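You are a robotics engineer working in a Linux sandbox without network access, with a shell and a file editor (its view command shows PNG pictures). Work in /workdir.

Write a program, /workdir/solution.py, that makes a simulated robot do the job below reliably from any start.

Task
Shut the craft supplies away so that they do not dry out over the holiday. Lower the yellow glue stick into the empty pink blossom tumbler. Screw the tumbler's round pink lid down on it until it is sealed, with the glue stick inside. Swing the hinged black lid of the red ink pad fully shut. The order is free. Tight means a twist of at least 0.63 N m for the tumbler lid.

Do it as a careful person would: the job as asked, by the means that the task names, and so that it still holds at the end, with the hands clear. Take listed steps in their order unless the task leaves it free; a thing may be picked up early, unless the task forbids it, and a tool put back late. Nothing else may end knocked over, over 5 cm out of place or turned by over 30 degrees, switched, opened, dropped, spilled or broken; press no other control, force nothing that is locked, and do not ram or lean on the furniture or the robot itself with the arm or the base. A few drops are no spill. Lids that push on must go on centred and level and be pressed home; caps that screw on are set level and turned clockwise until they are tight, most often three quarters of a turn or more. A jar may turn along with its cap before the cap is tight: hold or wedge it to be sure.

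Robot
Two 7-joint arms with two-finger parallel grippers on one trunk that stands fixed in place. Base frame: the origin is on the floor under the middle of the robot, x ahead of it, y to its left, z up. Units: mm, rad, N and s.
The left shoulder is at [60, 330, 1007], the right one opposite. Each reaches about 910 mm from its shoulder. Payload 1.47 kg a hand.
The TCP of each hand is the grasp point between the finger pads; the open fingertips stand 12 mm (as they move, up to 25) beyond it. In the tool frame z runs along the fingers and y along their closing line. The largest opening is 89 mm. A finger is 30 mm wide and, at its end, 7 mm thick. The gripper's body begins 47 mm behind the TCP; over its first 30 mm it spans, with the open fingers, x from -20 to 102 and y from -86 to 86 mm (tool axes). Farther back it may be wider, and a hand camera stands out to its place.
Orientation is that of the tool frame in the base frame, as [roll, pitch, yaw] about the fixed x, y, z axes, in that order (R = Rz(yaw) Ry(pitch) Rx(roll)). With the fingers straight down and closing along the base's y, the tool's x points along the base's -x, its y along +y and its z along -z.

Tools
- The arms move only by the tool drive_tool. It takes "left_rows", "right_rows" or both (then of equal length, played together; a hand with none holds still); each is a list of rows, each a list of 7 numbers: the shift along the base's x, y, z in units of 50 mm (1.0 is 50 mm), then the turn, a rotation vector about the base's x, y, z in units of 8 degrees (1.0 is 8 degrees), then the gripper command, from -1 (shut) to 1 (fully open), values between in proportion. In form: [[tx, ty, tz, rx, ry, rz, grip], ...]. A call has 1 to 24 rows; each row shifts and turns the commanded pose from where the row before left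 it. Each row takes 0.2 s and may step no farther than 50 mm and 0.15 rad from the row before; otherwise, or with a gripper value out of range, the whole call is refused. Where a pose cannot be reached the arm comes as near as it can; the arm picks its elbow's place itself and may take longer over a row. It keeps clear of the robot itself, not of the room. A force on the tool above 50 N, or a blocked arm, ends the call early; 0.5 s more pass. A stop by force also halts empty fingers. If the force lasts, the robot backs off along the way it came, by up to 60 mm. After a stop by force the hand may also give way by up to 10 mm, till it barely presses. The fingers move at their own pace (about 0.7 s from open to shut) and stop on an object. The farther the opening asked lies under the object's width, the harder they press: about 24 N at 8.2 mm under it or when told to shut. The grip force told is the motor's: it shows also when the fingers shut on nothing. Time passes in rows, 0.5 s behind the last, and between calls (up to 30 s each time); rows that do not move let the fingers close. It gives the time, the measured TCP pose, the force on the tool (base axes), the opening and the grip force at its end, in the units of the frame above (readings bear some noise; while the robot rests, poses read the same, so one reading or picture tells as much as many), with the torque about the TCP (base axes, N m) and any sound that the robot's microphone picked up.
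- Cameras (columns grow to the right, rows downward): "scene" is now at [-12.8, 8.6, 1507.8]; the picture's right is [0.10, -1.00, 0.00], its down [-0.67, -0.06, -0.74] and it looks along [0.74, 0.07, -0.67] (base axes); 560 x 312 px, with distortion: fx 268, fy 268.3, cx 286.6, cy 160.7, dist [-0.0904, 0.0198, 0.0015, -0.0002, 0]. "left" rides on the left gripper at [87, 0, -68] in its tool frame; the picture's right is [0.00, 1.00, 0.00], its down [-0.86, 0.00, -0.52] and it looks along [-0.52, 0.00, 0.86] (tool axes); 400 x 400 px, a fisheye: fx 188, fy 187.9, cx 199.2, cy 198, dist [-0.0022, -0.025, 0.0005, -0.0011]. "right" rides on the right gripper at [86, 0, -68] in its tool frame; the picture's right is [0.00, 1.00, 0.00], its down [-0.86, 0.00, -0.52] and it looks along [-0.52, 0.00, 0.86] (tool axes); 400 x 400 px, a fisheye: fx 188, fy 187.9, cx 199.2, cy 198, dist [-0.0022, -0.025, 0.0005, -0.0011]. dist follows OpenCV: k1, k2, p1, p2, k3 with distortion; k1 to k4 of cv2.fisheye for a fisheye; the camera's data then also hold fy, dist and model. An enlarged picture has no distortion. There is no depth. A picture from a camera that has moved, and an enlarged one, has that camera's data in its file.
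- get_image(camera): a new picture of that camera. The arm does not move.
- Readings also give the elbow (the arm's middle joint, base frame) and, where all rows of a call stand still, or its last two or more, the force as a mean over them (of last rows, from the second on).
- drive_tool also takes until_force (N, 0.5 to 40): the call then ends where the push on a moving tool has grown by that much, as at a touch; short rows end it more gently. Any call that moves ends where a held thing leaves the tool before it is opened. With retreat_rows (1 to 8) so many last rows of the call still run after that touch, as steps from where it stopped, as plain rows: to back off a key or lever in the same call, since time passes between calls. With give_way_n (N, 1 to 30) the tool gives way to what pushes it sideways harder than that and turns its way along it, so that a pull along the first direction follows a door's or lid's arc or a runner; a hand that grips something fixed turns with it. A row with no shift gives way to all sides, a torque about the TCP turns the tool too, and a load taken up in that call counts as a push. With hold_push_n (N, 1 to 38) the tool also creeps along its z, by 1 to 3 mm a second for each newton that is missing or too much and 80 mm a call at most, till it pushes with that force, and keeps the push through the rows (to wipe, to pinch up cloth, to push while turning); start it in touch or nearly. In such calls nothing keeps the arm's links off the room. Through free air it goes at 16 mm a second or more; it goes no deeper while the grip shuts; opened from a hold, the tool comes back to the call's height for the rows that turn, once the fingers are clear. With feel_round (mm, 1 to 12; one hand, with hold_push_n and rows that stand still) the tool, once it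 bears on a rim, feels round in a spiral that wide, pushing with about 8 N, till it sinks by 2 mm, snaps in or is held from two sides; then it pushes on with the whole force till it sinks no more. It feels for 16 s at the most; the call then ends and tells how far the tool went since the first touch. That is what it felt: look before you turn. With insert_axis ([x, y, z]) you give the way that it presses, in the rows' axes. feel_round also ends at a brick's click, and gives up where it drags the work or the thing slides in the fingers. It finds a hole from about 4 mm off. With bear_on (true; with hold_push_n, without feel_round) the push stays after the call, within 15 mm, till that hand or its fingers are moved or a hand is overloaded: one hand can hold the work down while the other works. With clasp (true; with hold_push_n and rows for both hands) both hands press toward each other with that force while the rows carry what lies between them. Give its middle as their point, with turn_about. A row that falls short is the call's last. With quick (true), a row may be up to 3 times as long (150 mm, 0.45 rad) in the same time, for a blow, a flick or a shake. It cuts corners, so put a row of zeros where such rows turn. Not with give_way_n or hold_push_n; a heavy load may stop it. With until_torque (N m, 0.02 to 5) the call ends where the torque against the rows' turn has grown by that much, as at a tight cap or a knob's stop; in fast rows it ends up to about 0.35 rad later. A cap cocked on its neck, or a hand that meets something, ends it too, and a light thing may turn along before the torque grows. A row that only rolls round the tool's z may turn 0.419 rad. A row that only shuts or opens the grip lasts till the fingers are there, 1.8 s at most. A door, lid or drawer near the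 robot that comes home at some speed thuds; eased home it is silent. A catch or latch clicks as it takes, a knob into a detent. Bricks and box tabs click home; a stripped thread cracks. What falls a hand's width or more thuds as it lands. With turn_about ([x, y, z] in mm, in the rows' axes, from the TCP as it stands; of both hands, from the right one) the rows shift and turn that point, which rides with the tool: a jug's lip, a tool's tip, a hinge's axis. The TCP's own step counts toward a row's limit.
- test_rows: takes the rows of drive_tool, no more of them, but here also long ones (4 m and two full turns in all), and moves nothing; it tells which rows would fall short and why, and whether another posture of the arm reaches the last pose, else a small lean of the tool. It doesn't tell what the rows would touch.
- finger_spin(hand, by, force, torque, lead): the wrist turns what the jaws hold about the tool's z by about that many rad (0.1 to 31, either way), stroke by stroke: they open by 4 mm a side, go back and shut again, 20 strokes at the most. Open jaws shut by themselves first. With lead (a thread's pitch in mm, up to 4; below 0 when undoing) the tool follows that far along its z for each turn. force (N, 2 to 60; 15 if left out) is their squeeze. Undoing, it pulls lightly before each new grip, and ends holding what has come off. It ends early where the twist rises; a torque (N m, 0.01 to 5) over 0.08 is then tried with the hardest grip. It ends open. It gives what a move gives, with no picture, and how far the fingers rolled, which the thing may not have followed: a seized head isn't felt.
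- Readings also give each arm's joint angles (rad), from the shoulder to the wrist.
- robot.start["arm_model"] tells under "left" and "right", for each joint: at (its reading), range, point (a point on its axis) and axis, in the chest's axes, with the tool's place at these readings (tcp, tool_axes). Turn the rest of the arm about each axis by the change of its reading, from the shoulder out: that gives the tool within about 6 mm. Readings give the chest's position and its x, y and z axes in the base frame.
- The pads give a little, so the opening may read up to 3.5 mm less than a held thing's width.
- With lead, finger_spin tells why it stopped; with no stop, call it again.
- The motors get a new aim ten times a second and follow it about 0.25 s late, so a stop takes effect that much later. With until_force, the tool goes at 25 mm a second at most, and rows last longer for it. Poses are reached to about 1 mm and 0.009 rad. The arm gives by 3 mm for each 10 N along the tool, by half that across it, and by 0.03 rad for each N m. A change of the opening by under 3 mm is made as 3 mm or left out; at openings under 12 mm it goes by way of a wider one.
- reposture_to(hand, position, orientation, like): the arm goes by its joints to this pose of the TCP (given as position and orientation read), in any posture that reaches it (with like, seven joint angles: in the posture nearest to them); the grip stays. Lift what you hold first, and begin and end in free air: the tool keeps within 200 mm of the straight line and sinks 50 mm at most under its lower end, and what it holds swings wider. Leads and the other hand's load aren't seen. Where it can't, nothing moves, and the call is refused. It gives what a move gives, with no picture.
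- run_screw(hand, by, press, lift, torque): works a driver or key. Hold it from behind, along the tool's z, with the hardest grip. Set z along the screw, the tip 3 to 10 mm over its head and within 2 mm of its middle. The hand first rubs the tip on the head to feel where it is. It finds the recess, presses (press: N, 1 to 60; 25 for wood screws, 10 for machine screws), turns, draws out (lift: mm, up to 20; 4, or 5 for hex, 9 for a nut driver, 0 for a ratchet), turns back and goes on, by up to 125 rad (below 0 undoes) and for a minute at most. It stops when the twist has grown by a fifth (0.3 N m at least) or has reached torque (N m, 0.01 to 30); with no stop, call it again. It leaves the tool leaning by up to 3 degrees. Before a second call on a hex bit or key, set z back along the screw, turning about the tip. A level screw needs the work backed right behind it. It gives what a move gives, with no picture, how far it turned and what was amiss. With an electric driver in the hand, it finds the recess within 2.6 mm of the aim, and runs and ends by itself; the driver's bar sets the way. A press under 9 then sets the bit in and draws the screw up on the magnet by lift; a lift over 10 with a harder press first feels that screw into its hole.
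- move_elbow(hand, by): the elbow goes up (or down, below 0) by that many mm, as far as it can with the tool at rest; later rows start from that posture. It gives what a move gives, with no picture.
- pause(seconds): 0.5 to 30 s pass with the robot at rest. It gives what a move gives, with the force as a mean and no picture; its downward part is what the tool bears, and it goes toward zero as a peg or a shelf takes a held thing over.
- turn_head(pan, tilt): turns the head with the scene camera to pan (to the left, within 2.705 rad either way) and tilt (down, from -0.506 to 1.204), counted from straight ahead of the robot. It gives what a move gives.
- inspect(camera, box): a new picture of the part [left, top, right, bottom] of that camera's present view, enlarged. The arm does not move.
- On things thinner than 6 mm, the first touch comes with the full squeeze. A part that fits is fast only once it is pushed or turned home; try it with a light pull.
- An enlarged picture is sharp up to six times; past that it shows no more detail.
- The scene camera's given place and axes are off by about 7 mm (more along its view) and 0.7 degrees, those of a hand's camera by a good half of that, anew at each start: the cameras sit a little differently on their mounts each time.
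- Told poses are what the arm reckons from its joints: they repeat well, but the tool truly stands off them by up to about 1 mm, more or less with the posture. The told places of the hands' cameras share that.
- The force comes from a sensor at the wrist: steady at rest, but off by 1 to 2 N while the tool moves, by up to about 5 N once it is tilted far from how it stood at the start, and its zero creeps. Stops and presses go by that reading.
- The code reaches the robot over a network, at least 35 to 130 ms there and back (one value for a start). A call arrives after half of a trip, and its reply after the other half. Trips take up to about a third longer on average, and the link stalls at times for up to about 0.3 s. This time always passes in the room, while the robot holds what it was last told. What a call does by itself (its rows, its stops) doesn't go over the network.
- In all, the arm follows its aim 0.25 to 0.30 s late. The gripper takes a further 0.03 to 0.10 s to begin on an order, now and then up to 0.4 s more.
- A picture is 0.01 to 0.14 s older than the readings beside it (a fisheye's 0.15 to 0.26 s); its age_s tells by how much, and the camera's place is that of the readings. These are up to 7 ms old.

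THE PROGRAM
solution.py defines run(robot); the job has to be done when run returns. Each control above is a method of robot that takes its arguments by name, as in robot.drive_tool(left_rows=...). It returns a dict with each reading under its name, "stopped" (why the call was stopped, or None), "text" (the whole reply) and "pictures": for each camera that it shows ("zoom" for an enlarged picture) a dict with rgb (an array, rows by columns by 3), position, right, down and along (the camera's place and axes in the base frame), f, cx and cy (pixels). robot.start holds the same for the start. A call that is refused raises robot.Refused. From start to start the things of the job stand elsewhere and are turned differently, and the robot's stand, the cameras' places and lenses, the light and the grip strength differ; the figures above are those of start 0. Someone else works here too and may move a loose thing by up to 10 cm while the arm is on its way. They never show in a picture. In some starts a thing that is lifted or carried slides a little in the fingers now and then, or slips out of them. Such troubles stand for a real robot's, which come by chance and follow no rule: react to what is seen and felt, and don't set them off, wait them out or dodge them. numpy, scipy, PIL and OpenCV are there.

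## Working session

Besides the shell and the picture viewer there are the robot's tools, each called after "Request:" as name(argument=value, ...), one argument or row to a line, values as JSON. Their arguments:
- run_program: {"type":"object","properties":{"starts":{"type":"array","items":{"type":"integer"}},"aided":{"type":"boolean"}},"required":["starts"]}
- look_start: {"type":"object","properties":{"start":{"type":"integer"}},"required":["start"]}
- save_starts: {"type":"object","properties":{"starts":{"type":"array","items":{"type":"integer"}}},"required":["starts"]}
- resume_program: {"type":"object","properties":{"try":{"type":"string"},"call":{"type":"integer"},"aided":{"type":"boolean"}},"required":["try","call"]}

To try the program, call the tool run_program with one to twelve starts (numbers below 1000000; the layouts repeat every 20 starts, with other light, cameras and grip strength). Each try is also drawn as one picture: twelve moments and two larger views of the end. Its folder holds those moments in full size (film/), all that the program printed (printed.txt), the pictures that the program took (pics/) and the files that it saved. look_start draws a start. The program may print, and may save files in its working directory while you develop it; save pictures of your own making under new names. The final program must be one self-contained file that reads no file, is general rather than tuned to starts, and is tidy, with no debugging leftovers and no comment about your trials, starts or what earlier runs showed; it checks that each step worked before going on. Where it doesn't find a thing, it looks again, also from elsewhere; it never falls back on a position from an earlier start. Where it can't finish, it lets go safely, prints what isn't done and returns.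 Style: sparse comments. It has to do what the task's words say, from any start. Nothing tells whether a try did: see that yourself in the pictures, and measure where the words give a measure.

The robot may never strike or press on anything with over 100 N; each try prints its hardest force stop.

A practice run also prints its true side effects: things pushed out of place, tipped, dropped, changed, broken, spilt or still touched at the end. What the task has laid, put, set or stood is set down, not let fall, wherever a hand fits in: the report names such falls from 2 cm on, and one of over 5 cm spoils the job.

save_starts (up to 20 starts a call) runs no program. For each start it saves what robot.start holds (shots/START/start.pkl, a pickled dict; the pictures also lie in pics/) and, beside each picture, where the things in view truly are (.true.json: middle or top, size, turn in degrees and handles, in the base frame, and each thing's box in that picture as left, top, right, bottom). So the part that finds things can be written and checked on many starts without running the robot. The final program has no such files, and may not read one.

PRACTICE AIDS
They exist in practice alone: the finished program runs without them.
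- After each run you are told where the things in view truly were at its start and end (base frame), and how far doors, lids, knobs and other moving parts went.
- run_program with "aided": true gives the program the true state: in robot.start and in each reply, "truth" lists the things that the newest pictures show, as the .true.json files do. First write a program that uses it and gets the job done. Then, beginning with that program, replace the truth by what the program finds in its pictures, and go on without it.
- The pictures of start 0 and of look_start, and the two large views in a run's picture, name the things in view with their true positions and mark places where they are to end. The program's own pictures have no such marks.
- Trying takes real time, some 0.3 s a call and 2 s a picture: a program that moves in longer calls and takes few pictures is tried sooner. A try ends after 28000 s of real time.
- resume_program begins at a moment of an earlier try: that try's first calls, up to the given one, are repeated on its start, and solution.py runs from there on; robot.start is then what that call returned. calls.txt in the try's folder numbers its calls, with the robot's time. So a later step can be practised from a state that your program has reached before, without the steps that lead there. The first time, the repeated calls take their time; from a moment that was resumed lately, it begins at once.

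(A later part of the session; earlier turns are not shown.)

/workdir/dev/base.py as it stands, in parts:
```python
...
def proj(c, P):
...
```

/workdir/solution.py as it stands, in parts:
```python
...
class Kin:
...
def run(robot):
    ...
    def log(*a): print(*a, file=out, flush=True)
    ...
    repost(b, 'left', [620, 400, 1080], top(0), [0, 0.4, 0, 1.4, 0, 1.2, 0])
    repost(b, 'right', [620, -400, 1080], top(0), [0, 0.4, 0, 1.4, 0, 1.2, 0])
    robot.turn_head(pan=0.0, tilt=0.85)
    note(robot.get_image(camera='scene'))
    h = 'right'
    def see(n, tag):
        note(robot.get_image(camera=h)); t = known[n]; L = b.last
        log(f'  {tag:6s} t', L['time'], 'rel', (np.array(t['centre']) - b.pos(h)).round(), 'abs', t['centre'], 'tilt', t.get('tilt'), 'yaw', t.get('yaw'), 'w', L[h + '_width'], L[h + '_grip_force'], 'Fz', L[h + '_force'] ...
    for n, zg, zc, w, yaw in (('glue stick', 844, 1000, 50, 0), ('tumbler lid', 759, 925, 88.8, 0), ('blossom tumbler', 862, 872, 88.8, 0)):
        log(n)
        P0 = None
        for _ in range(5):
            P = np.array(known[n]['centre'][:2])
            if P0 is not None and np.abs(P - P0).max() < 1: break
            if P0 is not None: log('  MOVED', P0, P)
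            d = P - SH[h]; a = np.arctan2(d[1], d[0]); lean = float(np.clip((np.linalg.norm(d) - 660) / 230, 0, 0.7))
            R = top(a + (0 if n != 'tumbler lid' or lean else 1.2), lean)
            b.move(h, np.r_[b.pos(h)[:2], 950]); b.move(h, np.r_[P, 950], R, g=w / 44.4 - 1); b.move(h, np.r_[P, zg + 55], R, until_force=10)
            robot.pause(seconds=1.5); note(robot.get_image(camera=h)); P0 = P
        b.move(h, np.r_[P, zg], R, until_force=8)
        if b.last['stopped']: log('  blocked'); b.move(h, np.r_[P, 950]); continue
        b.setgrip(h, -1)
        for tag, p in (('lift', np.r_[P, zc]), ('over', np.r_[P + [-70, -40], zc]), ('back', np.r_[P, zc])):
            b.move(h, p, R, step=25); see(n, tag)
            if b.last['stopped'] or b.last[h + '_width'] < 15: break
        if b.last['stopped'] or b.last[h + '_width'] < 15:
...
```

```bash
cd /workdir && for s in 65 165 205; do echo == $s; cut -c1-230 runs/012_start$s/log.txt; done; for s in 25 45 85 105 125 145 185 225 245; do echo == $s; grep -E "MOVED|lift|back|down|LOST|blocked" runs/012_start$s/log.txt | sed -E 's/ t [0-9.]+ rel//; s/abs \[[^]]*\]//; s/yaw [-0-9.]+//; s/Fz.*//; s/ +/ /g' | tr '\n' '|' | cut -c1-520; echo; done
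```

```text
== 65
glue stick
  lift   t 22.8 rel [ -58.   -7. -187.] abs [562.0, 13.0, 753.0] tilt 90 yaw 139.0 w 0.0 22.9 Fz -0.5 stopped in row 5 (right hand): the held thing left the tool; the commanded pose is now the measured one
  LOST   t 25.5 rel [-343.  112. -927.] abs [278.0, 133.0, 13.0] tilt 90 yaw -66.0 w 0.0 22.3 Fz 0.1 
   {'name': 'glue stick', 'centre': [277.0, 134.0, 13.0], 'size': [25.0, 24.0, 97.0], 'yaw': -66.0, 'tilt': 90, 'foot_top_z': [-5.0, 30.0]}
tumbler lid
  lift   t 45.2 rel [ 1.  0. -7.] abs [601.0, -250.0, 917.0] tilt 0 yaw -90.0 w 86.8 27.5 Fz -0.3 
  over   t 46.7 rel [ 0. -0. -7.] abs [530.0, -291.0, 918.0] tilt 0 yaw -90.0 w 86.8 27.6 Fz -0.5 
  back   t 48.2 rel [ 0. -0. -7.] abs [601.0, -250.0, 918.0] tilt 0 yaw -90.0 w 86.8 27.9 Fz -0.5 
  down   t 51.8 rel [-0. -0. -7.] abs [600.0, -250.0, 752.0] tilt 0 yaw -90.0 w 86.8 27.4 Fz 0.5 stopped in row 1 (right hand): the force on the tool changed by as much as was asked; the commanded pose now lies on the row's line, 
blossom tumbler
  MOVED [ 640. -101.] [671. -17.]
  lift   t 72.8 rel [  1.  -0. -50.] abs [671.0, -18.0, 820.0] tilt 0 yaw -91.0 w 77.2 27.5 Fz -2.7 
  over   t 74.3 rel [  0.  -1. -50.] abs [601.0, -58.0, 821.0] tilt 0 yaw -91.0 w 77.2 27.7 Fz -2.2 
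  back   t 75.8 rel [  2.  -0. -51.] abs [672.0, -18.0, 821.0] tilt 0 yaw -91.0 w 77.2 27.8 Fz -2.6 
  down   t 78.1 rel [  1.  -1. -51.] abs [672.0, -18.0, 811.0] tilt 0 yaw -91.0 w 77.2 27.9 Fz -2.0 stopped in row 1 (right hand): the force on the tool changed by as much as was asked; the commanded pose now lies on the row's lin
== 165
glue stick
  lift   t 24.9 rel [  0.   0. -56.] abs [620.0, 20.0, 945.0] tilt 1 yaw -90.0 w 24.9 27.7 Fz -0.4 
  over   t 26.6 rel [ -0.  -0. -56.] abs [550.0, -21.0, 944.0] tilt 1 yaw -90.0 w 24.9 28.2 Fz -0.2 
  back   t 28.2 rel [ -0.   1. -56.] abs [620.0, 20.0, 945.0] tilt 1 yaw -90.0 w 24.9 27.5 Fz 0.0 
  down   t 30.2 rel [ -9.  10. -80.] abs [612.0, 29.0, 789.0] tilt 0 yaw -95.0 w 0.0 22.4 Fz 0.1 stopped in row 1 (right hand): the held thing left the tool; the commanded pose is now the measured one
tumbler lid
  lift   t 51.3 rel [-0.  0. -7.] abs [600.0, -250.0, 917.0] tilt 0 yaw -90.0 w 86.5 27.6 Fz -0.3 
  over   t 52.9 rel [ 0. -0. -8.] abs [530.0, -291.0, 916.0] tilt 0 yaw -90.0 w 86.5 27.3 Fz -0.2 
  back   t 55.2 rel [ 0.  0. -8.] abs [600.0, -251.0, 917.0] tilt 0 yaw -90.0 w 86.5 27.6 Fz -0.3 
  down   t 58.7 rel [ 0.  0. -7.] abs [600.0, -250.0, 752.0] tilt 0 yaw -90.0 w 86.5 27.9 Fz 0.6 stopped in row 1 (right hand): the force on the tool changed by as much as was asked; the commanded pose now lies on the row's line, 
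blossom tumbler
  MOVED [ 640. -100.] [626. -44.]
  lift   t 81.3 rel [  0.  -0. -52.] abs [627.0, -45.0, 820.0] tilt 0 yaw -87.0 w 77.2 27.8 Fz -1.8 
  over   t 82.9 rel [  1.   0. -52.] abs [557.0, -84.0, 820.0] tilt 0 yaw -87.0 w 77.2 27.5 Fz -2.2 
  back   t 84.4 rel [  0.  -0. -52.] abs [627.0, -45.0, 820.0] tilt 0 yaw -87.0 w 77.2 27.8 Fz -1.8 
  down   t 86.8 rel [  1.  -0. -51.] abs [627.0, -45.0, 811.0] tilt 0 yaw -87.0 w 77.2 28.0 Fz -1.9 stopped in row 1 (right hand): the force on the tool changed by as much as was asked; the commanded pose now lies on the row's lin
== 205
glue stick
  lift   t 22.9 rel [  0.  -0. -55.] abs [620.0, 20.0, 945.0] tilt 1 yaw -90.0 w 24.8 27.9 Fz -0.7 
  over   t 24.5 rel [  0.   0. -56.] abs [550.0, -20.0, 944.0] tilt 1 yaw -90.0 w 24.8 27.5 Fz -0.3 
  back   t 26.1 rel [  0.  -0. -56.] abs [620.0, 20.0, 944.0] tilt 1 yaw -90.0 w 24.8 27.4 Fz -0.5 
  down   t 29.7 rel [ -0.  -0. -55.] abs [620.0, 20.0, 789.0] tilt 1 yaw -90.0 w 24.8 28.5 Fz 0.4 stopped in row 1 (right hand): the force on the tool changed by as much as was asked; the commanded pose now lies on the row's line,
tumbler lid
  lift   t 49.7 rel [ 0. -0. -8.] abs [599.0, -250.0, 917.0] tilt 0 yaw -90.0 w 86.4 28.0 Fz -0.6 
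  over   t 51.4 rel [-0.  0. -8.] abs [529.0, -290.0, 917.0] tilt 0 yaw -90.0 w 86.4 27.4 Fz -0.2 
  back   t 52.9 rel [-0. -0. -8.] abs [599.0, -250.0, 917.0] tilt 0 yaw -90.0 w 86.4 27.6 Fz -0.2 
  down   t 56.2 rel [-0.  0. -7.] abs [599.0, -250.0, 752.0] tilt 0 yaw -90.0 w 86.4 27.7 Fz 0.5 stopped in row 1 (right hand): the force on the tool changed by as much as was asked; the commanded pose now lies on the row's line, 
blossom tumbler
  MOVED [ 640. -100.] [ 682. -173.]
  lift   t 77.8 rel [ -0.  -1. -51.] abs [681.0, -174.0, 820.0] tilt 0 yaw -94.0 w 76.5 27.8 Fz -2.3 
  over   t 79.3 rel [  1.  -1. -50.] abs [612.0, -214.0, 821.0] tilt 0 yaw -94.0 w 76.5 27.8 Fz -1.9 
  back   t 80.8 rel [  0.  -0. -50.] abs [682.0, -174.0, 821.0] tilt 0 yaw -94.0 w 76.5 27.0 Fz -1.8 
  down   t 83.0 rel [ -0.  -0. -51.] abs [682.0, -173.0, 811.0] tilt 0 yaw -94.0 w 76.5 28.0 Fz -1.8 stopped in row 1 (right hand): the force on the tool changed by as much as was asked; the commanded pose now lies on the row's li
== 25
 lift [ 0. 1. -55.] tilt 0 w 24.8 28.1 | back [ -0. 0. -56.] tilt 0 w 24.8 28.0 | down [ -0. 0. -55.] tilt 0 w 24.8 27.9 | lift [ 0. 1. -7.] tilt 0 w 86.6 27.6 | back [ 0. 1. -8.] tilt 0 w 86.6 27.5 | down [ 0. 1. -8.] tilt 0 w 86.6 27.9 | MOVED [ 610. -158.] [ 610. -140.]| lift [ 0. 0. -51.] tilt 0 w 77.0 28.0 | back [ 0. -0. -51.] tilt 0 w 77.0 27.8 | down [ 1. 0. -52.] tilt 0 w 77.0 27.0 |

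== 45
 lift [ 1. -0. -55.] tilt 0 w 24.8 21.6 | back [ 1. -0. -57.] tilt 0 w 24.8 21.8 | down [ 1. 0. -55.] tilt 0 w 24.8 21.7 | lift [-0. -0. -8.] tilt 0 w 86.4 21.9 | back [-0. 0. -8.] tilt 0 w 86.4 21.5 | down [ 0. -0. -7.] tilt 0 w 86.4 21.7 | lift [ 1. -1. -50.] tilt 0 w 76.9 21.3 | back [ 0. 0. -50.] tilt 0 w 76.9 21.2 | down [ 1. -1. -50.] tilt 0 w 76.9 20.9 |

== 85
 lift [ -1. -0. -56.] tilt 0 w 24.8 25.8 | back [ 0. -0. -56.] tilt 0 w 24.8 25.9 | down [ -0. -0. -56.] tilt 0 w 24.8 26.0 | lift [ 0. -0. -8.] tilt 0 w 86.4 25.2 | back [-0. -0. -8.] tilt 0 w 86.4 26.1 | down [ 0. -0. -7.] tilt 0 w 86.4 25.5 | lift [ -0. -0. -51.] tilt 0 w 76.8 25.8 | back [ 0. -1. -52.] tilt 0 w 76.8 25.8 | down [ 0. -0. -51.] tilt 0 w 76.8 25.5 |

== 105
 lift [ -0. -0. -55.] tilt 0 w 24.8 24.6 | back [ -0. 0. -56.] tilt 0 w 24.8 25.4 | down [ -0. 0. -55.] tilt 0 w 24.8 25.0 | lift [ 0. 0. -8.] tilt 0 w 86.4 25.2 | back [ 0. 0. -8.] tilt 0 w 86.4 24.4 | down [ 1. 0. -7.] tilt 0 w 86.4 24.3 | lift [ 0. -1. -52.] tilt 0 w 76.7 25.1 | back [ 1. -0. -51.] tilt 0 w 76.7 25.0 | down [ -0. -1. -51.] tilt 0 w 76.7 24.5 |

== 125
 lift [ -0. 0. -55.] tilt 0 w 24.8 22.2 | back [ -1. 1. -56.] tilt 0 w 24.8 21.5 | down [ -0. -0. -56.] tilt 0 w 24.8 22.4 | lift [ 1. 0. -7.] tilt 0 w 86.4 21.8 | back [ 0. -0. -9.] tilt 0 w 86.4 21.6 | down [-0. 0. -8.] tilt 0 w 86.4 21.8 | MOVED [ 640. -100.] [543. -75.]| lift [ -0. -0. -51.] tilt 0 w 77.0 21.4 | back [ -0. -0. -51.] tilt 0 w 77.0 21.6 | down [ -0. -0. -51.] tilt 0 w 77.0 21.7 |

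== 145
 lift [ 0. 0. -56.] tilt 1 w 24.8 28.2 | back [ 0. 0. -55.] tilt 1 w 24.8 27.6 | down [ 0. -0. -55.] tilt 1 w 24.8 27.9 | lift [-0. 0. -6.] tilt 0 w 86.5 27.9 | back [-0. 1. -8.] tilt 0 w 86.5 26.6 | down [ 0. 0. -7.] tilt 0 w 86.5 26.9 | lift [ -1. -0. -51.] tilt 0 w 76.8 27.9 | back [ -0. -1. -51.] tilt 0 w 76.8 27.7 | down [ -0. -0. -51.] tilt 0 w 76.8 27.8 |

== 185
 lift [ 1. 0. -55.] tilt 0 w 24.9 27.9 | back [ -0. -0. -55.] tilt 0 w 24.9 27.9 | down [ -0. -0. -55.] tilt 0 w 24.9 28.1 | lift [ 1. 0. -7.] tilt 0 w 86.4 28.2 | back [ 0. 1. -8.] tilt 0 w 86.4 27.6 | down [-0. 0. -7.] tilt 0 w 86.4 27.3 | lift [ -0. -0. -51.] tilt 0 w 76.8 27.7 | back [ -0. -0. -51.] tilt 0 w 76.8 27.7 | down [ 0. -0. -51.] tilt 0 w 76.8 28.0 |

== 225
 lift [ 1. -1. -56.] tilt 1 w 24.8 27.8 | back [ 1. -1. -56.] tilt 1 w 24.8 27.9 | down [ 1. -0. -55.] tilt 1 w 24.8 28.2 | lift [ 0. 0. -7.] tilt 0 w 86.5 27.5 | back [ 1. -0. -8.] tilt 0 w 86.5 27.4 | down [ 1. 0. -7.] tilt 0 w 86.5 27.4 | lift [ 1. -1. -51.] tilt 0 w 76.8 27.9 | back [ 0. -2. -51.] tilt 0 w 76.8 28.1 | down [ 0. -2. -51.] tilt 0 w 76.8 27.7 |

== 245
 lift [ -0. -1. -55.] tilt 1 w 24.8 27.6 | back [ -0. -1. -56.] tilt 1 w 24.8 27.6 | down [ -1. -0. -55.] tilt 1 w 24.8 28.0 | lift [ 1. 1. -8.] tilt 0 w 86.4 27.3 | back [-0. 1. -9.] tilt 0 w 86.4 27.7 | down [ 1. 1. -8.] tilt 0 w 86.4 28.1 | MOVED [ 640. -100.] [ 561. -153.]| lift [ -1. -2. -51.] tilt 0 w 76.8 27.6 | back [ -2. -1. -50.] tilt 0 w 76.8 28.1 | down [ -1. -1. -51.] tilt 0 w 76.8 27.9 |
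```

View /workdir/runs/012_start65/film.png

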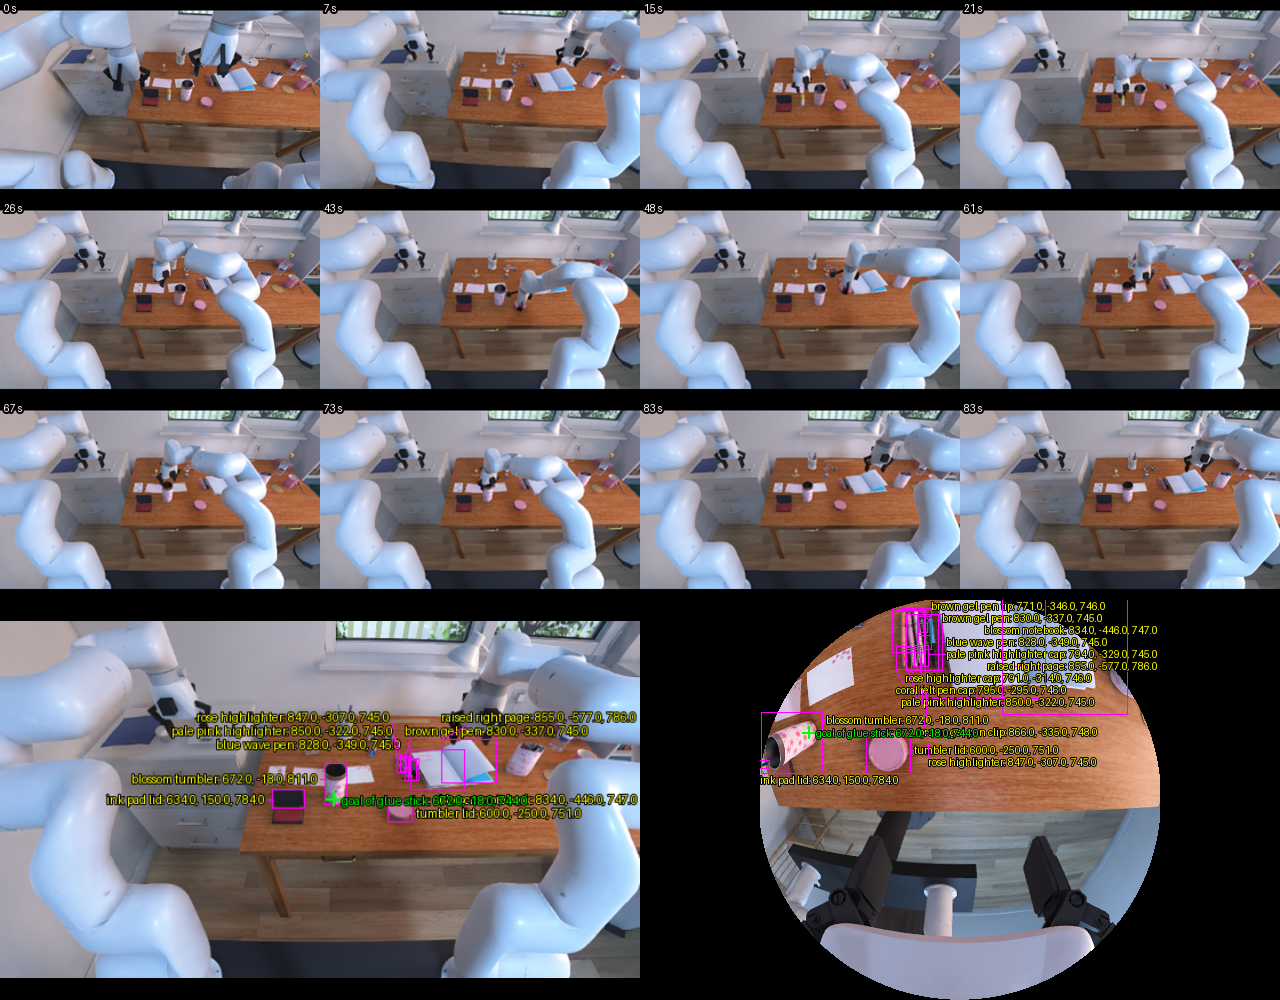

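```bash
cd /workdir && sed -i "s/('glue stick', 844, 1000, 50, 0)/('glue stick', 817, 973, 50, 0)/; s/np.r_\[P, zg + 55\]/np.r_[P, zg + (55 if w > 60 else 82)]/; s/R = top(a + (0 if n != 'tumbler lid' or lean else 1.2), lean)/R = top(a + (1.2 if n == 'tumbler lid' else -1.3 if n == 'glue stick' else 0), lean)/" solution.py && grep -n "817\|zg + (55\|-1.3" solution.py | cut -c1-160
```

```text
129:    for n, zg, zc, w, yaw in (('glue stick', 817, 973, 50, 0), ('tumbler lid', 759, 925, 88.8, 0), ('blossom tumbler', 862, 872, 88.8, 0)):
137:            R = top(a + (1.2 if n == 'tumbler lid' else -1.3 if n == 'glue stick' else 0), lean)
138:            b.move(h, np.r_[b.pos(h)[:2], 950]); b.move(h, np.r_[P, 950], R, g=w / 44.4 - 1); b.move(h, np.r_[P, zg + (55 if w > 60 else 82)], R, until_forc
```

Request:
run_program(
  starts=[65,165],
  aided=true,
)

```text
start 65: the program ran to its end; ended at 91 s after 59 calls; force stops 0; side effects: none; picture: runs/013_start65/film.png
truly, at the start (base frame, mm): glue stick middle [620.0, 20.0, 788.0], turned -90.0 degrees; tumbler top [640.0, -100.0, 744.0], turned -90.0 degrees; blossom tumbler middle [640.0, -100.0, 811.0], turned -90.0 degrees; ink pad lid middle [634.0, 150.0, 784.0], turned to 100.6 degrees (shut 0.0, open 180.0); ink pad middle [584.0, 150.0, 747.0], turned -90.0 degrees
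truly, at the end (base frame, mm): glue stick middle [620.0, 20.0, 788.0], turned -90.0 degrees; tumbler top [641.0, -101.0, 744.0], turned -90.0 degrees; blossom tumbler middle [641.0, -101.0, 811.0], turned -90.0 degrees; ink pad lid middle [634.0, 150.0, 784.0], turned to 100.6 degrees (shut 0.0, open 180.0); tumbler lid middle [599.0, -251.0, 751.0], turned -90.0 degrees; brown gel pen tip middle [771.0, -346.0, 746.0], slid to -0.0 (shut 0.0, open 4.0); pale pink highlighter cap middle [794.0, -329.0, 745.0], turned -82.0 degrees; rose highlighter cap middle [791.0, -314.0, 746.0], turned -83.0 degrees; coral felt pen cap middle [795.0, -295.0, 746.0], turned -87.0 degrees; blue wave pen middle [828.0, -349.0, 745.0], turned -84.0 degrees; blossom notebook middle [834.0, -446.0, 747.0], turned -81.0 degrees; brown gel pen middle [830.0, -337.0, 745.0], turned -81.0 degrees; raised right page middle [855.0, -577.0, 786.0], its own corners [[742.0, -533.0, 753.0], [764.0, -658.0, 802.0], [966.0, -627.0, 802.0], [948.0, -501.0, 753.0]], 96% lying open; pale pink highlighter middle [850.0, -322.0, 745.0], turned -82.0 degrees; brown gel pen clip middle [866.0, -335.0, 748.0], turned to -0.0 degrees (shut 0.0, open 12.0); rose highlighter middle [847.0, -307.0, 745.0], turned -83.0 degrees
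truly, parts that move: ink pad lid turns from 0 (shut) to 180 (open) degrees: 100.6 at the start, 100.6 to 100.6 on the way, 100.6 at the end; notebook cover turns from 0 (shut) to 180 (open) degrees: 180 at the start, 180 to 180 on the way, 180 at the end; left desk drawer slides from 0 (shut) to 330 (open) mm: 0 at the start, 0 to 0 on the way, 0 at the end; kitchen scale tare button slides from 0 (shut) to 2 (open) mm: -0 at the start, -0 to -0 on the way, -0 at the end; brown gel pen tip slides from 0 (shut) to 4 (open) mm: -0 at the start, -0 to -0 on the way, -0 at the end; brown gel pen clip turns from 0 (shut) to 12 (open) degrees: -0 at the start, -0 to -0 on the way, -0 at the end; blue wave pen clip turns from 0 (shut) to 12 (open) degrees: -0 at the start, -0 to -0 on the way, -0 at the end

start 165: the program ran to its end; ended at 86 s after 59 calls; force stops 0; side effects: none; picture: runs/013_start165/film.png
truly, at the start (base frame, mm): glue stick middle [620.0, 20.0, 788.0], turned -90.0 degrees; tumbler top [640.0, -100.0, 744.0], turned -90.0 degrees; blossom tumbler middle [640.0, -100.0, 811.0], turned -90.0 degrees; ink pad lid middle [634.0, 150.0, 784.0], turned to 100.6 degrees (shut 0.0, open 180.0); ink pad middle [584.0, 150.0, 747.0], turned -90.0 degrees; tumbler lid middle [600.0, -250.0, 751.0], turned -90.0 degrees
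truly, at the end (base frame, mm): glue stick middle [620.0, 20.0, 788.0], turned -90.0 degrees; tumbler top [640.0, -100.0, 744.0], turned -90.0 degrees; blossom tumbler middle [640.0, -100.0, 811.0], turned -90.0 degrees; ink pad lid middle [634.0, 150.0, 784.0], turned to 100.6 degrees (shut 0.0, open 180.0); tumbler lid middle [599.0, -250.0, 751.0], turned -90.0 degrees; brown gel pen tip middle [771.0, -346.0, 746.0], slid to -0.0 (shut 0.0, open 4.0); pale pink highlighter cap middle [794.0, -329.0, 745.0], turned -82.0 degrees; rose highlighter cap middle [791.0, -314.0, 746.0], turned -83.0 degrees; coral felt pen cap middle [795.0, -295.0, 746.0], turned -87.0 degrees; blue wave pen middle [828.0, -349.0, 745.0], turned -84.0 degrees; blossom notebook middle [834.0, -446.0, 747.0], turned -81.0 degrees; brown gel pen middle [830.0, -337.0, 745.0], turned -81.0 degrees; raised right page middle [855.0, -577.0, 786.0], its own corners [[742.0, -533.0, 753.0], [764.0, -658.0, 802.0], [966.0, -627.0, 802.0], [948.0, -501.0, 753.0]], 96% lying open; pale pink highlighter middle [850.0, -322.0, 745.0], turned -82.0 degrees; brown gel pen clip middle [866.0, -335.0, 748.0], turned to -0.0 degrees (shut 0.0, open 12.0); rose highlighter middle [847.0, -307.0, 745.0], turned -83.0 degrees
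truly, parts that move: ink pad lid turns from 0 (shut) to 180 (open) degrees: 100.6 at the start, 100.6 to 100.6 on the way, 100.6 at the end; notebook cover turns from 0 (shut) to 180 (open) degrees: 180 at the start, 180 to 180 on the way, 180 at the end; left desk drawer slides from 0 (shut) to 330 (open) mm: 0 at the start, 0 to 0 on the way, 0 at the end; kitchen scale tare button slides from 0 (shut) to 2 (open) mm: -0 at the start, -0 to -0 on the way, -0 at the end; brown gel pen tip slides from 0 (shut) to 4 (open) mm: -0 at the start, -0 to -0 on the way, -0 at the end; brown gel pen clip turns from 0 (shut) to 12 (open) degrees: -0 at the start, -0 to -0 on the way, -0 at the end; blue wave pen clip turns from 0 (shut) to 12 (open) degrees: -0 at the start, -0 to -0 on the way, -0 at the end
```

```bash
cd /workdir && for s in 65 165; do echo == $s; cut -c1-170 runs/013_start$s/log.txt; done
```

```text
== 65
glue stick
  lift   t 26.0 rel [  0.  -1. -28.] abs [620.0, 19.0, 945.0] tilt 0 yaw -90.0 w 24.8 27.8 Fz -0.6 
  over   t 27.5 rel [  0.  -1. -29.] abs [549.0, -21.0, 944.0] tilt 0 yaw -90.0 w 24.8 27.9 Fz -0.4 
  back   t 29.8 rel [  0.  -0. -30.] abs [620.0, 20.0, 944.0] tilt 0 yaw -90.0 w 24.8 28.1 Fz -0.4 
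  down   t 33.3 rel [  0.  -0. -29.] abs [620.0, 20.0, 789.0] tilt 0 yaw -90.0 w 24.8 28.2 Fz 0.4 stopped in row 1 (right hand): the force on the tool changed by as much 
tumbler lid
  lift   t 55.5 rel [ 1.  0. -7.] abs [599.0, -250.0, 917.0] tilt 0 yaw -90.0 w 86.5 27.9 Fz -0.4 
  over   t 57.8 rel [-0.  0. -8.] abs [530.0, -289.0, 918.0] tilt 0 yaw -90.0 w 86.5 27.6 Fz -0.4 
  back   t 60.1 rel [ 1. -0. -8.] abs [600.0, -251.0, 917.0] tilt 0 yaw -90.0 w 86.5 27.8 Fz -0.6 
  down   t 63.6 rel [-0.  0. -7.] abs [599.0, -251.0, 752.0] tilt 0 yaw -90.0 w 86.5 27.4 Fz 0.8 stopped in row 1 (right hand): the force on the tool changed by as much a
blossom tumbler
  lift   t 81.1 rel [ -0.  -1. -51.] abs [640.0, -101.0, 821.0] tilt 0 yaw -90.0 w 76.9 27.6 Fz -1.8 
  over   t 82.6 rel [ -0.  -2. -51.] abs [570.0, -141.0, 821.0] tilt 0 yaw -90.0 w 76.9 27.9 Fz -2.2 
  back   t 84.1 rel [  0.  -1. -51.] abs [641.0, -101.0, 821.0] tilt 0 yaw -90.0 w 76.9 28.0 Fz -2.0 
  down   t 86.5 rel [  0.  -1. -51.] abs [641.0, -101.0, 811.0] tilt 0 yaw -90.0 w 76.9 27.9 Fz -1.6 stopped in row 1 (right hand): the force on the tool changed by as mu
== 165
glue stick
  lift   t 24.6 rel [  0.   1. -28.] abs [620.0, 20.0, 945.0] tilt 0 yaw -90.0 w 24.9 27.2 Fz 0.0 
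  over   t 26.3 rel [ -0.   0. -29.] abs [550.0, -21.0, 944.0] tilt 0 yaw -90.0 w 24.9 28.4 Fz -0.2 
  back   t 27.9 rel [ -0.   1. -28.] abs [620.0, 20.0, 945.0] tilt 0 yaw -90.0 w 24.9 27.4 Fz 0.6 
  down   t 31.5 rel [ -0.   0. -28.] abs [620.0, 20.0, 789.0] tilt 0 yaw -90.0 w 24.9 27.3 Fz 0.3 stopped in row 1 (right hand): the force on the tool changed by as much 
tumbler lid
  lift   t 53.7 rel [ 1.  0. -7.] abs [600.0, -249.0, 918.0] tilt 0 yaw -90.0 w 86.5 27.6 Fz -0.4 
  over   t 55.3 rel [ 0. -0. -8.] abs [529.0, -291.0, 917.0] tilt 0 yaw -90.0 w 86.5 27.7 Fz -0.4 
  back   t 56.8 rel [ 0.  0. -8.] abs [600.0, -250.0, 917.0] tilt 0 yaw -90.0 w 86.5 28.0 Fz 0.1 
  down   t 60.3 rel [-0.  0. -7.] abs [599.0, -250.0, 752.0] tilt 0 yaw -90.0 w 86.5 27.8 Fz 0.3 stopped in row 1 (right hand): the force on the tool changed by as much a
blossom tumbler
  lift   t 75.9 rel [  0.  -0. -49.] abs [640.0, -101.0, 821.0] tilt 0 yaw -90.0 w 76.8 27.8 Fz -2.4 
  over   t 77.6 rel [  0.   0. -51.] abs [570.0, -140.0, 821.0] tilt 0 yaw -90.0 w 76.8 27.4 Fz -1.7 
  back   t 79.2 rel [ -0.   0. -50.] abs [640.0, -100.0, 821.0] tilt 0 yaw -90.0 w 76.8 27.9 Fz -1.8 
  down   t 81.5 rel [ -0.  -1. -51.] abs [640.0, -101.0, 811.0] tilt 0 yaw -90.0 w 76.8 28.4 Fz -1.6 stopped in row 1 (right hand): the force on the tool changed by as mu
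```

```bash
cd /workdir && cat > dev/data.py <<'EOF'
import pickle, glob, numpy as np
def recs():
    out = {}
    for f in sorted(glob.glob('/workdir/runs/009_*/rec.pkl') + glob.glob('/workdir/runs/010_*/rec.pkl')):
        s = int(f.split('start')[1].split('/')[0]); d = pickle.load(open(f, 'rb'))
        out[s] = {e['tag']: e for e in d['log']}; out[s]['start'] = d['start']
    return dict(sorted(out.items()))
EOF
cat > dev/c1.py <<'EOF'
import sys; sys.path.insert(0,'dev')
from base import *; from data import recs
np.set_printoptions(linewidth=200, precision=2, suppress=True)
R = recs()
def samp(pic, P):
    uv = proj(pic, P).astype(np.float32)
    return np.median(cv2.remap(pic['rgb'], uv[None,:,0], uv[None,:,1], cv2.INTER_LINEAR)[0].astype(float), 0)
def disk(c, r, z):
    g = np.mgrid[-1:1:15j, -1:1:15j].reshape(2,-1).T; g = g[np.hypot(*g.T)<1]*r
    return np.c_[g + c[:2], np.full(len(g), z)]
def feat(c): 
    l = np.log(c+4); return np.array([l[0]-l[1], l[2]-l[1], l.mean()])
print(R[0]['zoom']['pic'].keys(), R[0]['lid']['pic'].keys())
for s, r in R.items():
    T = np.array(r['zoom']['truth']['blossom tumbler']['centre'][:2])
    S, L, P = T+[-20,120], T+[-40,-150], T+[-56,250]
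    w = samp(r['lid']['pic'], disk(L+[-20,-100],40,740))
    print(s, 'R wood', w, feat(w), 'lid', feat(samp(r['lid']['pic'], disk(L,30,763)))-feat(w), end=' ')
    w = samp(r['pad']['pic'], disk(P+[-10,100],30,740))
    print('| L wood', w, 'cap', feat(samp(r['stick']['pic'], disk(S,6,837)))-feat(w), 'red', feat(samp(r['pad']['pic'], disk(P+[-18,0],8,754)))-feat(w), end=' ')
    w = samp(r['zoom']['pic'], disk(T+[-130,-50],40,740))
    print('| S wood', w)
EOF
python3 dev/c1.py
```

```text
dict_keys(['position', 'right', 'down', 'along', 'f', 'cx', 'cy', 'age_s', 'rgb']) dict_keys(['position', 'right', 'down', 'along', 'f', 'cx', 'cy', 'fy', 'dist', 'model', 'age_s', 'rgb'])
0 R wood [137.  85.  58.] [ 0.46 -0.36  4.52] lid [-0.08  0.63  0.47] | L wood [128.  83.  55.] cap [-0.37 -0.31  0.43] red [ 0.63  0.55 -0.27] | S wood [163.  98.  61.]
3 R wood [163.  98.  72.] [ 0.49 -0.29  4.69] lid [-0.14  0.58  0.53] | L wood [143.  89.  62.] cap [-0.37 -0.3   0.34] red [ 0.58  0.53 -0.21] | S wood [144.  89.  61.]
11 R wood [144.  89.  62.] [ 0.46 -0.34  4.57] lid [-0.14  0.65  0.63] | L wood [119.  80.  59.] cap [-0.36 -0.31  0.34] red [ 0.63  0.56 -0.25] | S wood [168. 106.  70.]
14 R wood [111.  65.  46.] [ 0.51 -0.32  4.3 ] lid [-0.19  0.67  0.73] | L wood [105.  68.  50.] cap [-0.36 -0.29  0.47] red [ 0.59  0.53 -0.32] | S wood [137.  95.  69.]
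21 R wood [150.  96.  66.] [ 0.43 -0.36  4.63] lid [-0.05  0.62  0.4 ] | L wood [134.  88.  60.] cap [-0.38 -0.34  0.2 ] red [ 0.64  0.52 -0.31] | S wood [156.  89.  59.]
28 R wood [107.  63.  43.] [ 0.5  -0.35  4.25] lid [-0.22  0.69  0.8 ] | L wood [112.  68.  47.] cap [-0.36 -0.32  0.53] red [ 0.6   0.47 -0.33] | S wood [184. 117.  78.]
38 R wood [147.  90.  65.] [ 0.47 -0.31  4.6 ] lid [-0.1   0.59  0.44] | L wood [128.  82.  59.] cap [-0.36 -0.36  0.33] red [ 0.59  0.49 -0.26] | S wood [150.  86.  55.]
47 R wood [185. 114.  76.] [ 0.47 -0.39  4.8 ] lid [-0.12  0.64  0.53] | L wood [132.  82.  53.] cap [-0.38 -0.31  0.33] red [ 0.59  0.53 -0.23] | S wood [159.  92.  51.]
52 R wood [109.  68.  48.] [ 0.45 -0.33  4.32] lid [-0.04  0.61  0.36] | L wood [123.  82.  57.] cap [-0.36 -0.33  0.36] red [ 0.59  0.52 -0.26] | S wood [209. 125.  81.]
66 R wood [133.  76.  49.] [ 0.54 -0.41  4.42] lid [-0.08  0.63  0.49] | L wood [80. 52. 34.] cap [-0.35 -0.27  0.59] red [ 0.62  0.6  -0.25] | S wood [183. 109.  62.]
```

```bash
cd /workdir && cat > dev/c2.py <<'EOF'
import sys; sys.path.insert(0,'dev')
from base import *; from data import recs
R = recs()
def rect(pic, c, half, z, res):
    g = np.arange(half, -half, -res); X, Y = np.meshgrid(g + c[0], g + c[1], indexing='ij')
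    uv = proj(pic, np.c_[X.ravel(), Y.ravel(), np.full(X.size, z)]).astype(np.float32).reshape(*X.shape, 2)
    return cv2.remap(pic['rgb'], uv[...,0], uv[...,1], cv2.INTER_CUBIC)
rows = []
for tag, name, z in (('rimz', 'blossom tumbler', 882), ('lidz', 'tumbler lid', 763)):
    ims = []
    for s, r in R.items():
        c = r[tag]['truth'][name]['centre']
        im = rect(r[tag]['pic'], c, 64, z, 0.5)
        cv2.drawMarker(im, (128,128), (0,255,0), cv2.MARKER_CROSS, 10)
        ims.append(im)
    rows += [np.hstack(ims[:5]), np.hstack(ims[5:])]
cv2.imwrite('pics/a.png', np.vstack(rows)[..., ::-1])
EOF
python3 dev/c2.py
```

```text
(no output)
```

View /workdir/pics/a.png

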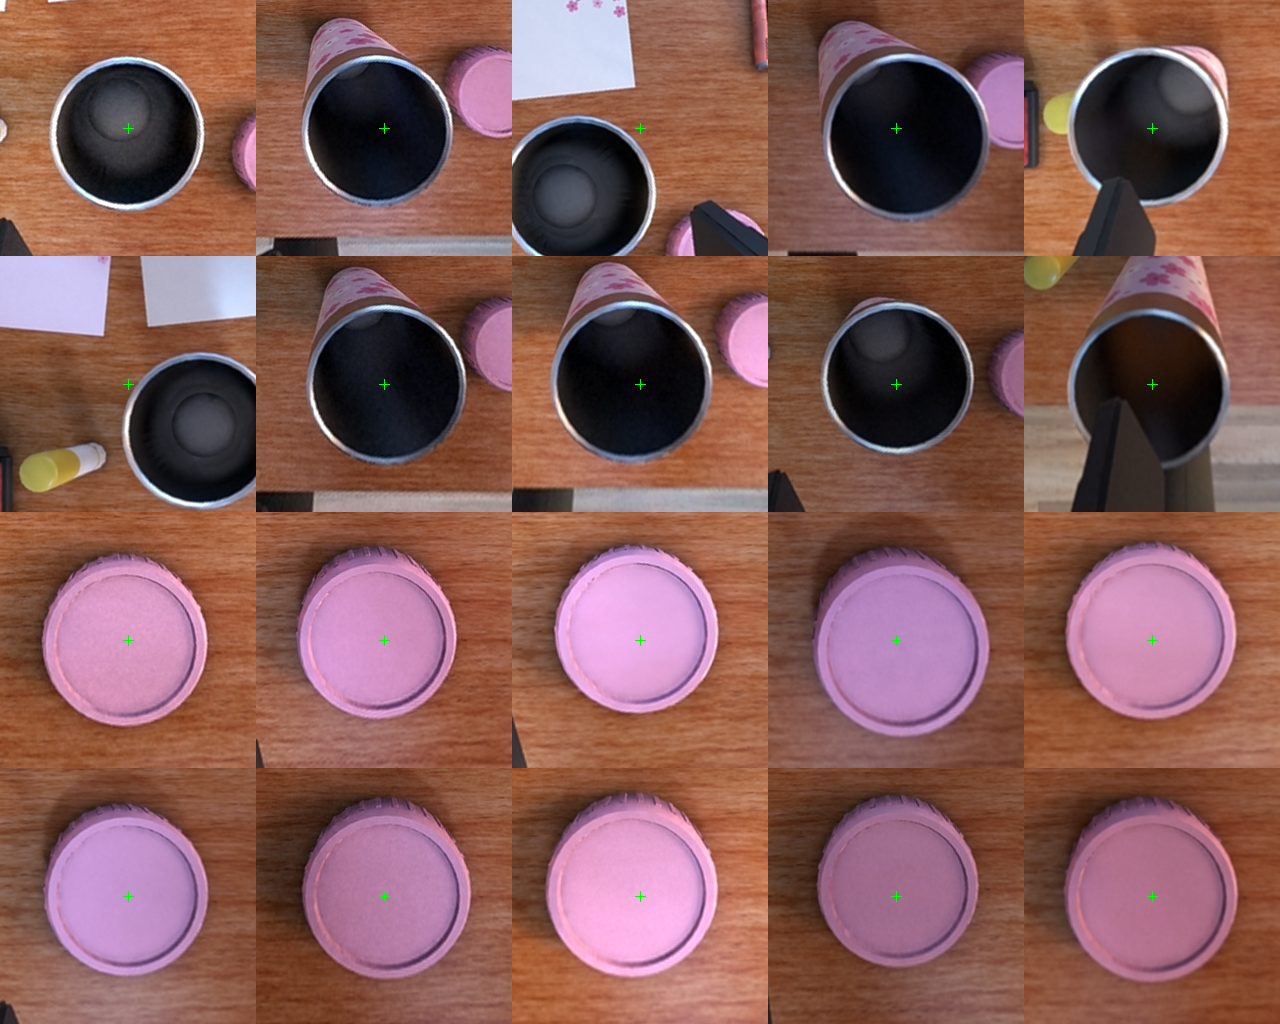

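```bash
cd /workdir && cat > dev/c3.py <<'EOF'
import sys; sys.path.insert(0,'dev')
from base import *; from data import recs
R = recs()
def rect(pic, c, hx, hy, z, res):
    X, Y = np.meshgrid(np.arange(hx, -hx, -res) + c[0], np.arange(hy, -hy, -res) + c[1], indexing='ij')
    uv = proj(pic, np.c_[X.ravel(), Y.ravel(), np.full(X.size, z)]).astype(np.float32).reshape(*X.shape, 2)
    return cv2.remap(pic['rgb'], uv[...,0], uv[...,1], cv2.INTER_CUBIC)
rows = []
for s in (0, 14, 52):
    r = R[s]; T = np.array(r['zoom']['truth']['blossom tumbler']['centre'][:2]); P = T + [-56, 250]
    a = rect(r['zoom']['pic'], T + [0, 50], 300, 450, 740, 2)
    b = rect(r['padz']['pic'], P, 90, 90, 754, 0.6)
    c = r['pad']['pic']['rgb'][30:330, 50:350]
    d = r['stickz']['pic']['rgb'][50:350, 80:320]
    rows.append(np.hstack([a, b, c, d]))
cv2.imwrite('pics/a.png', np.vstack(rows)[..., ::-1])
EOF
python3 dev/c3.py
```

```text
(no output)
```

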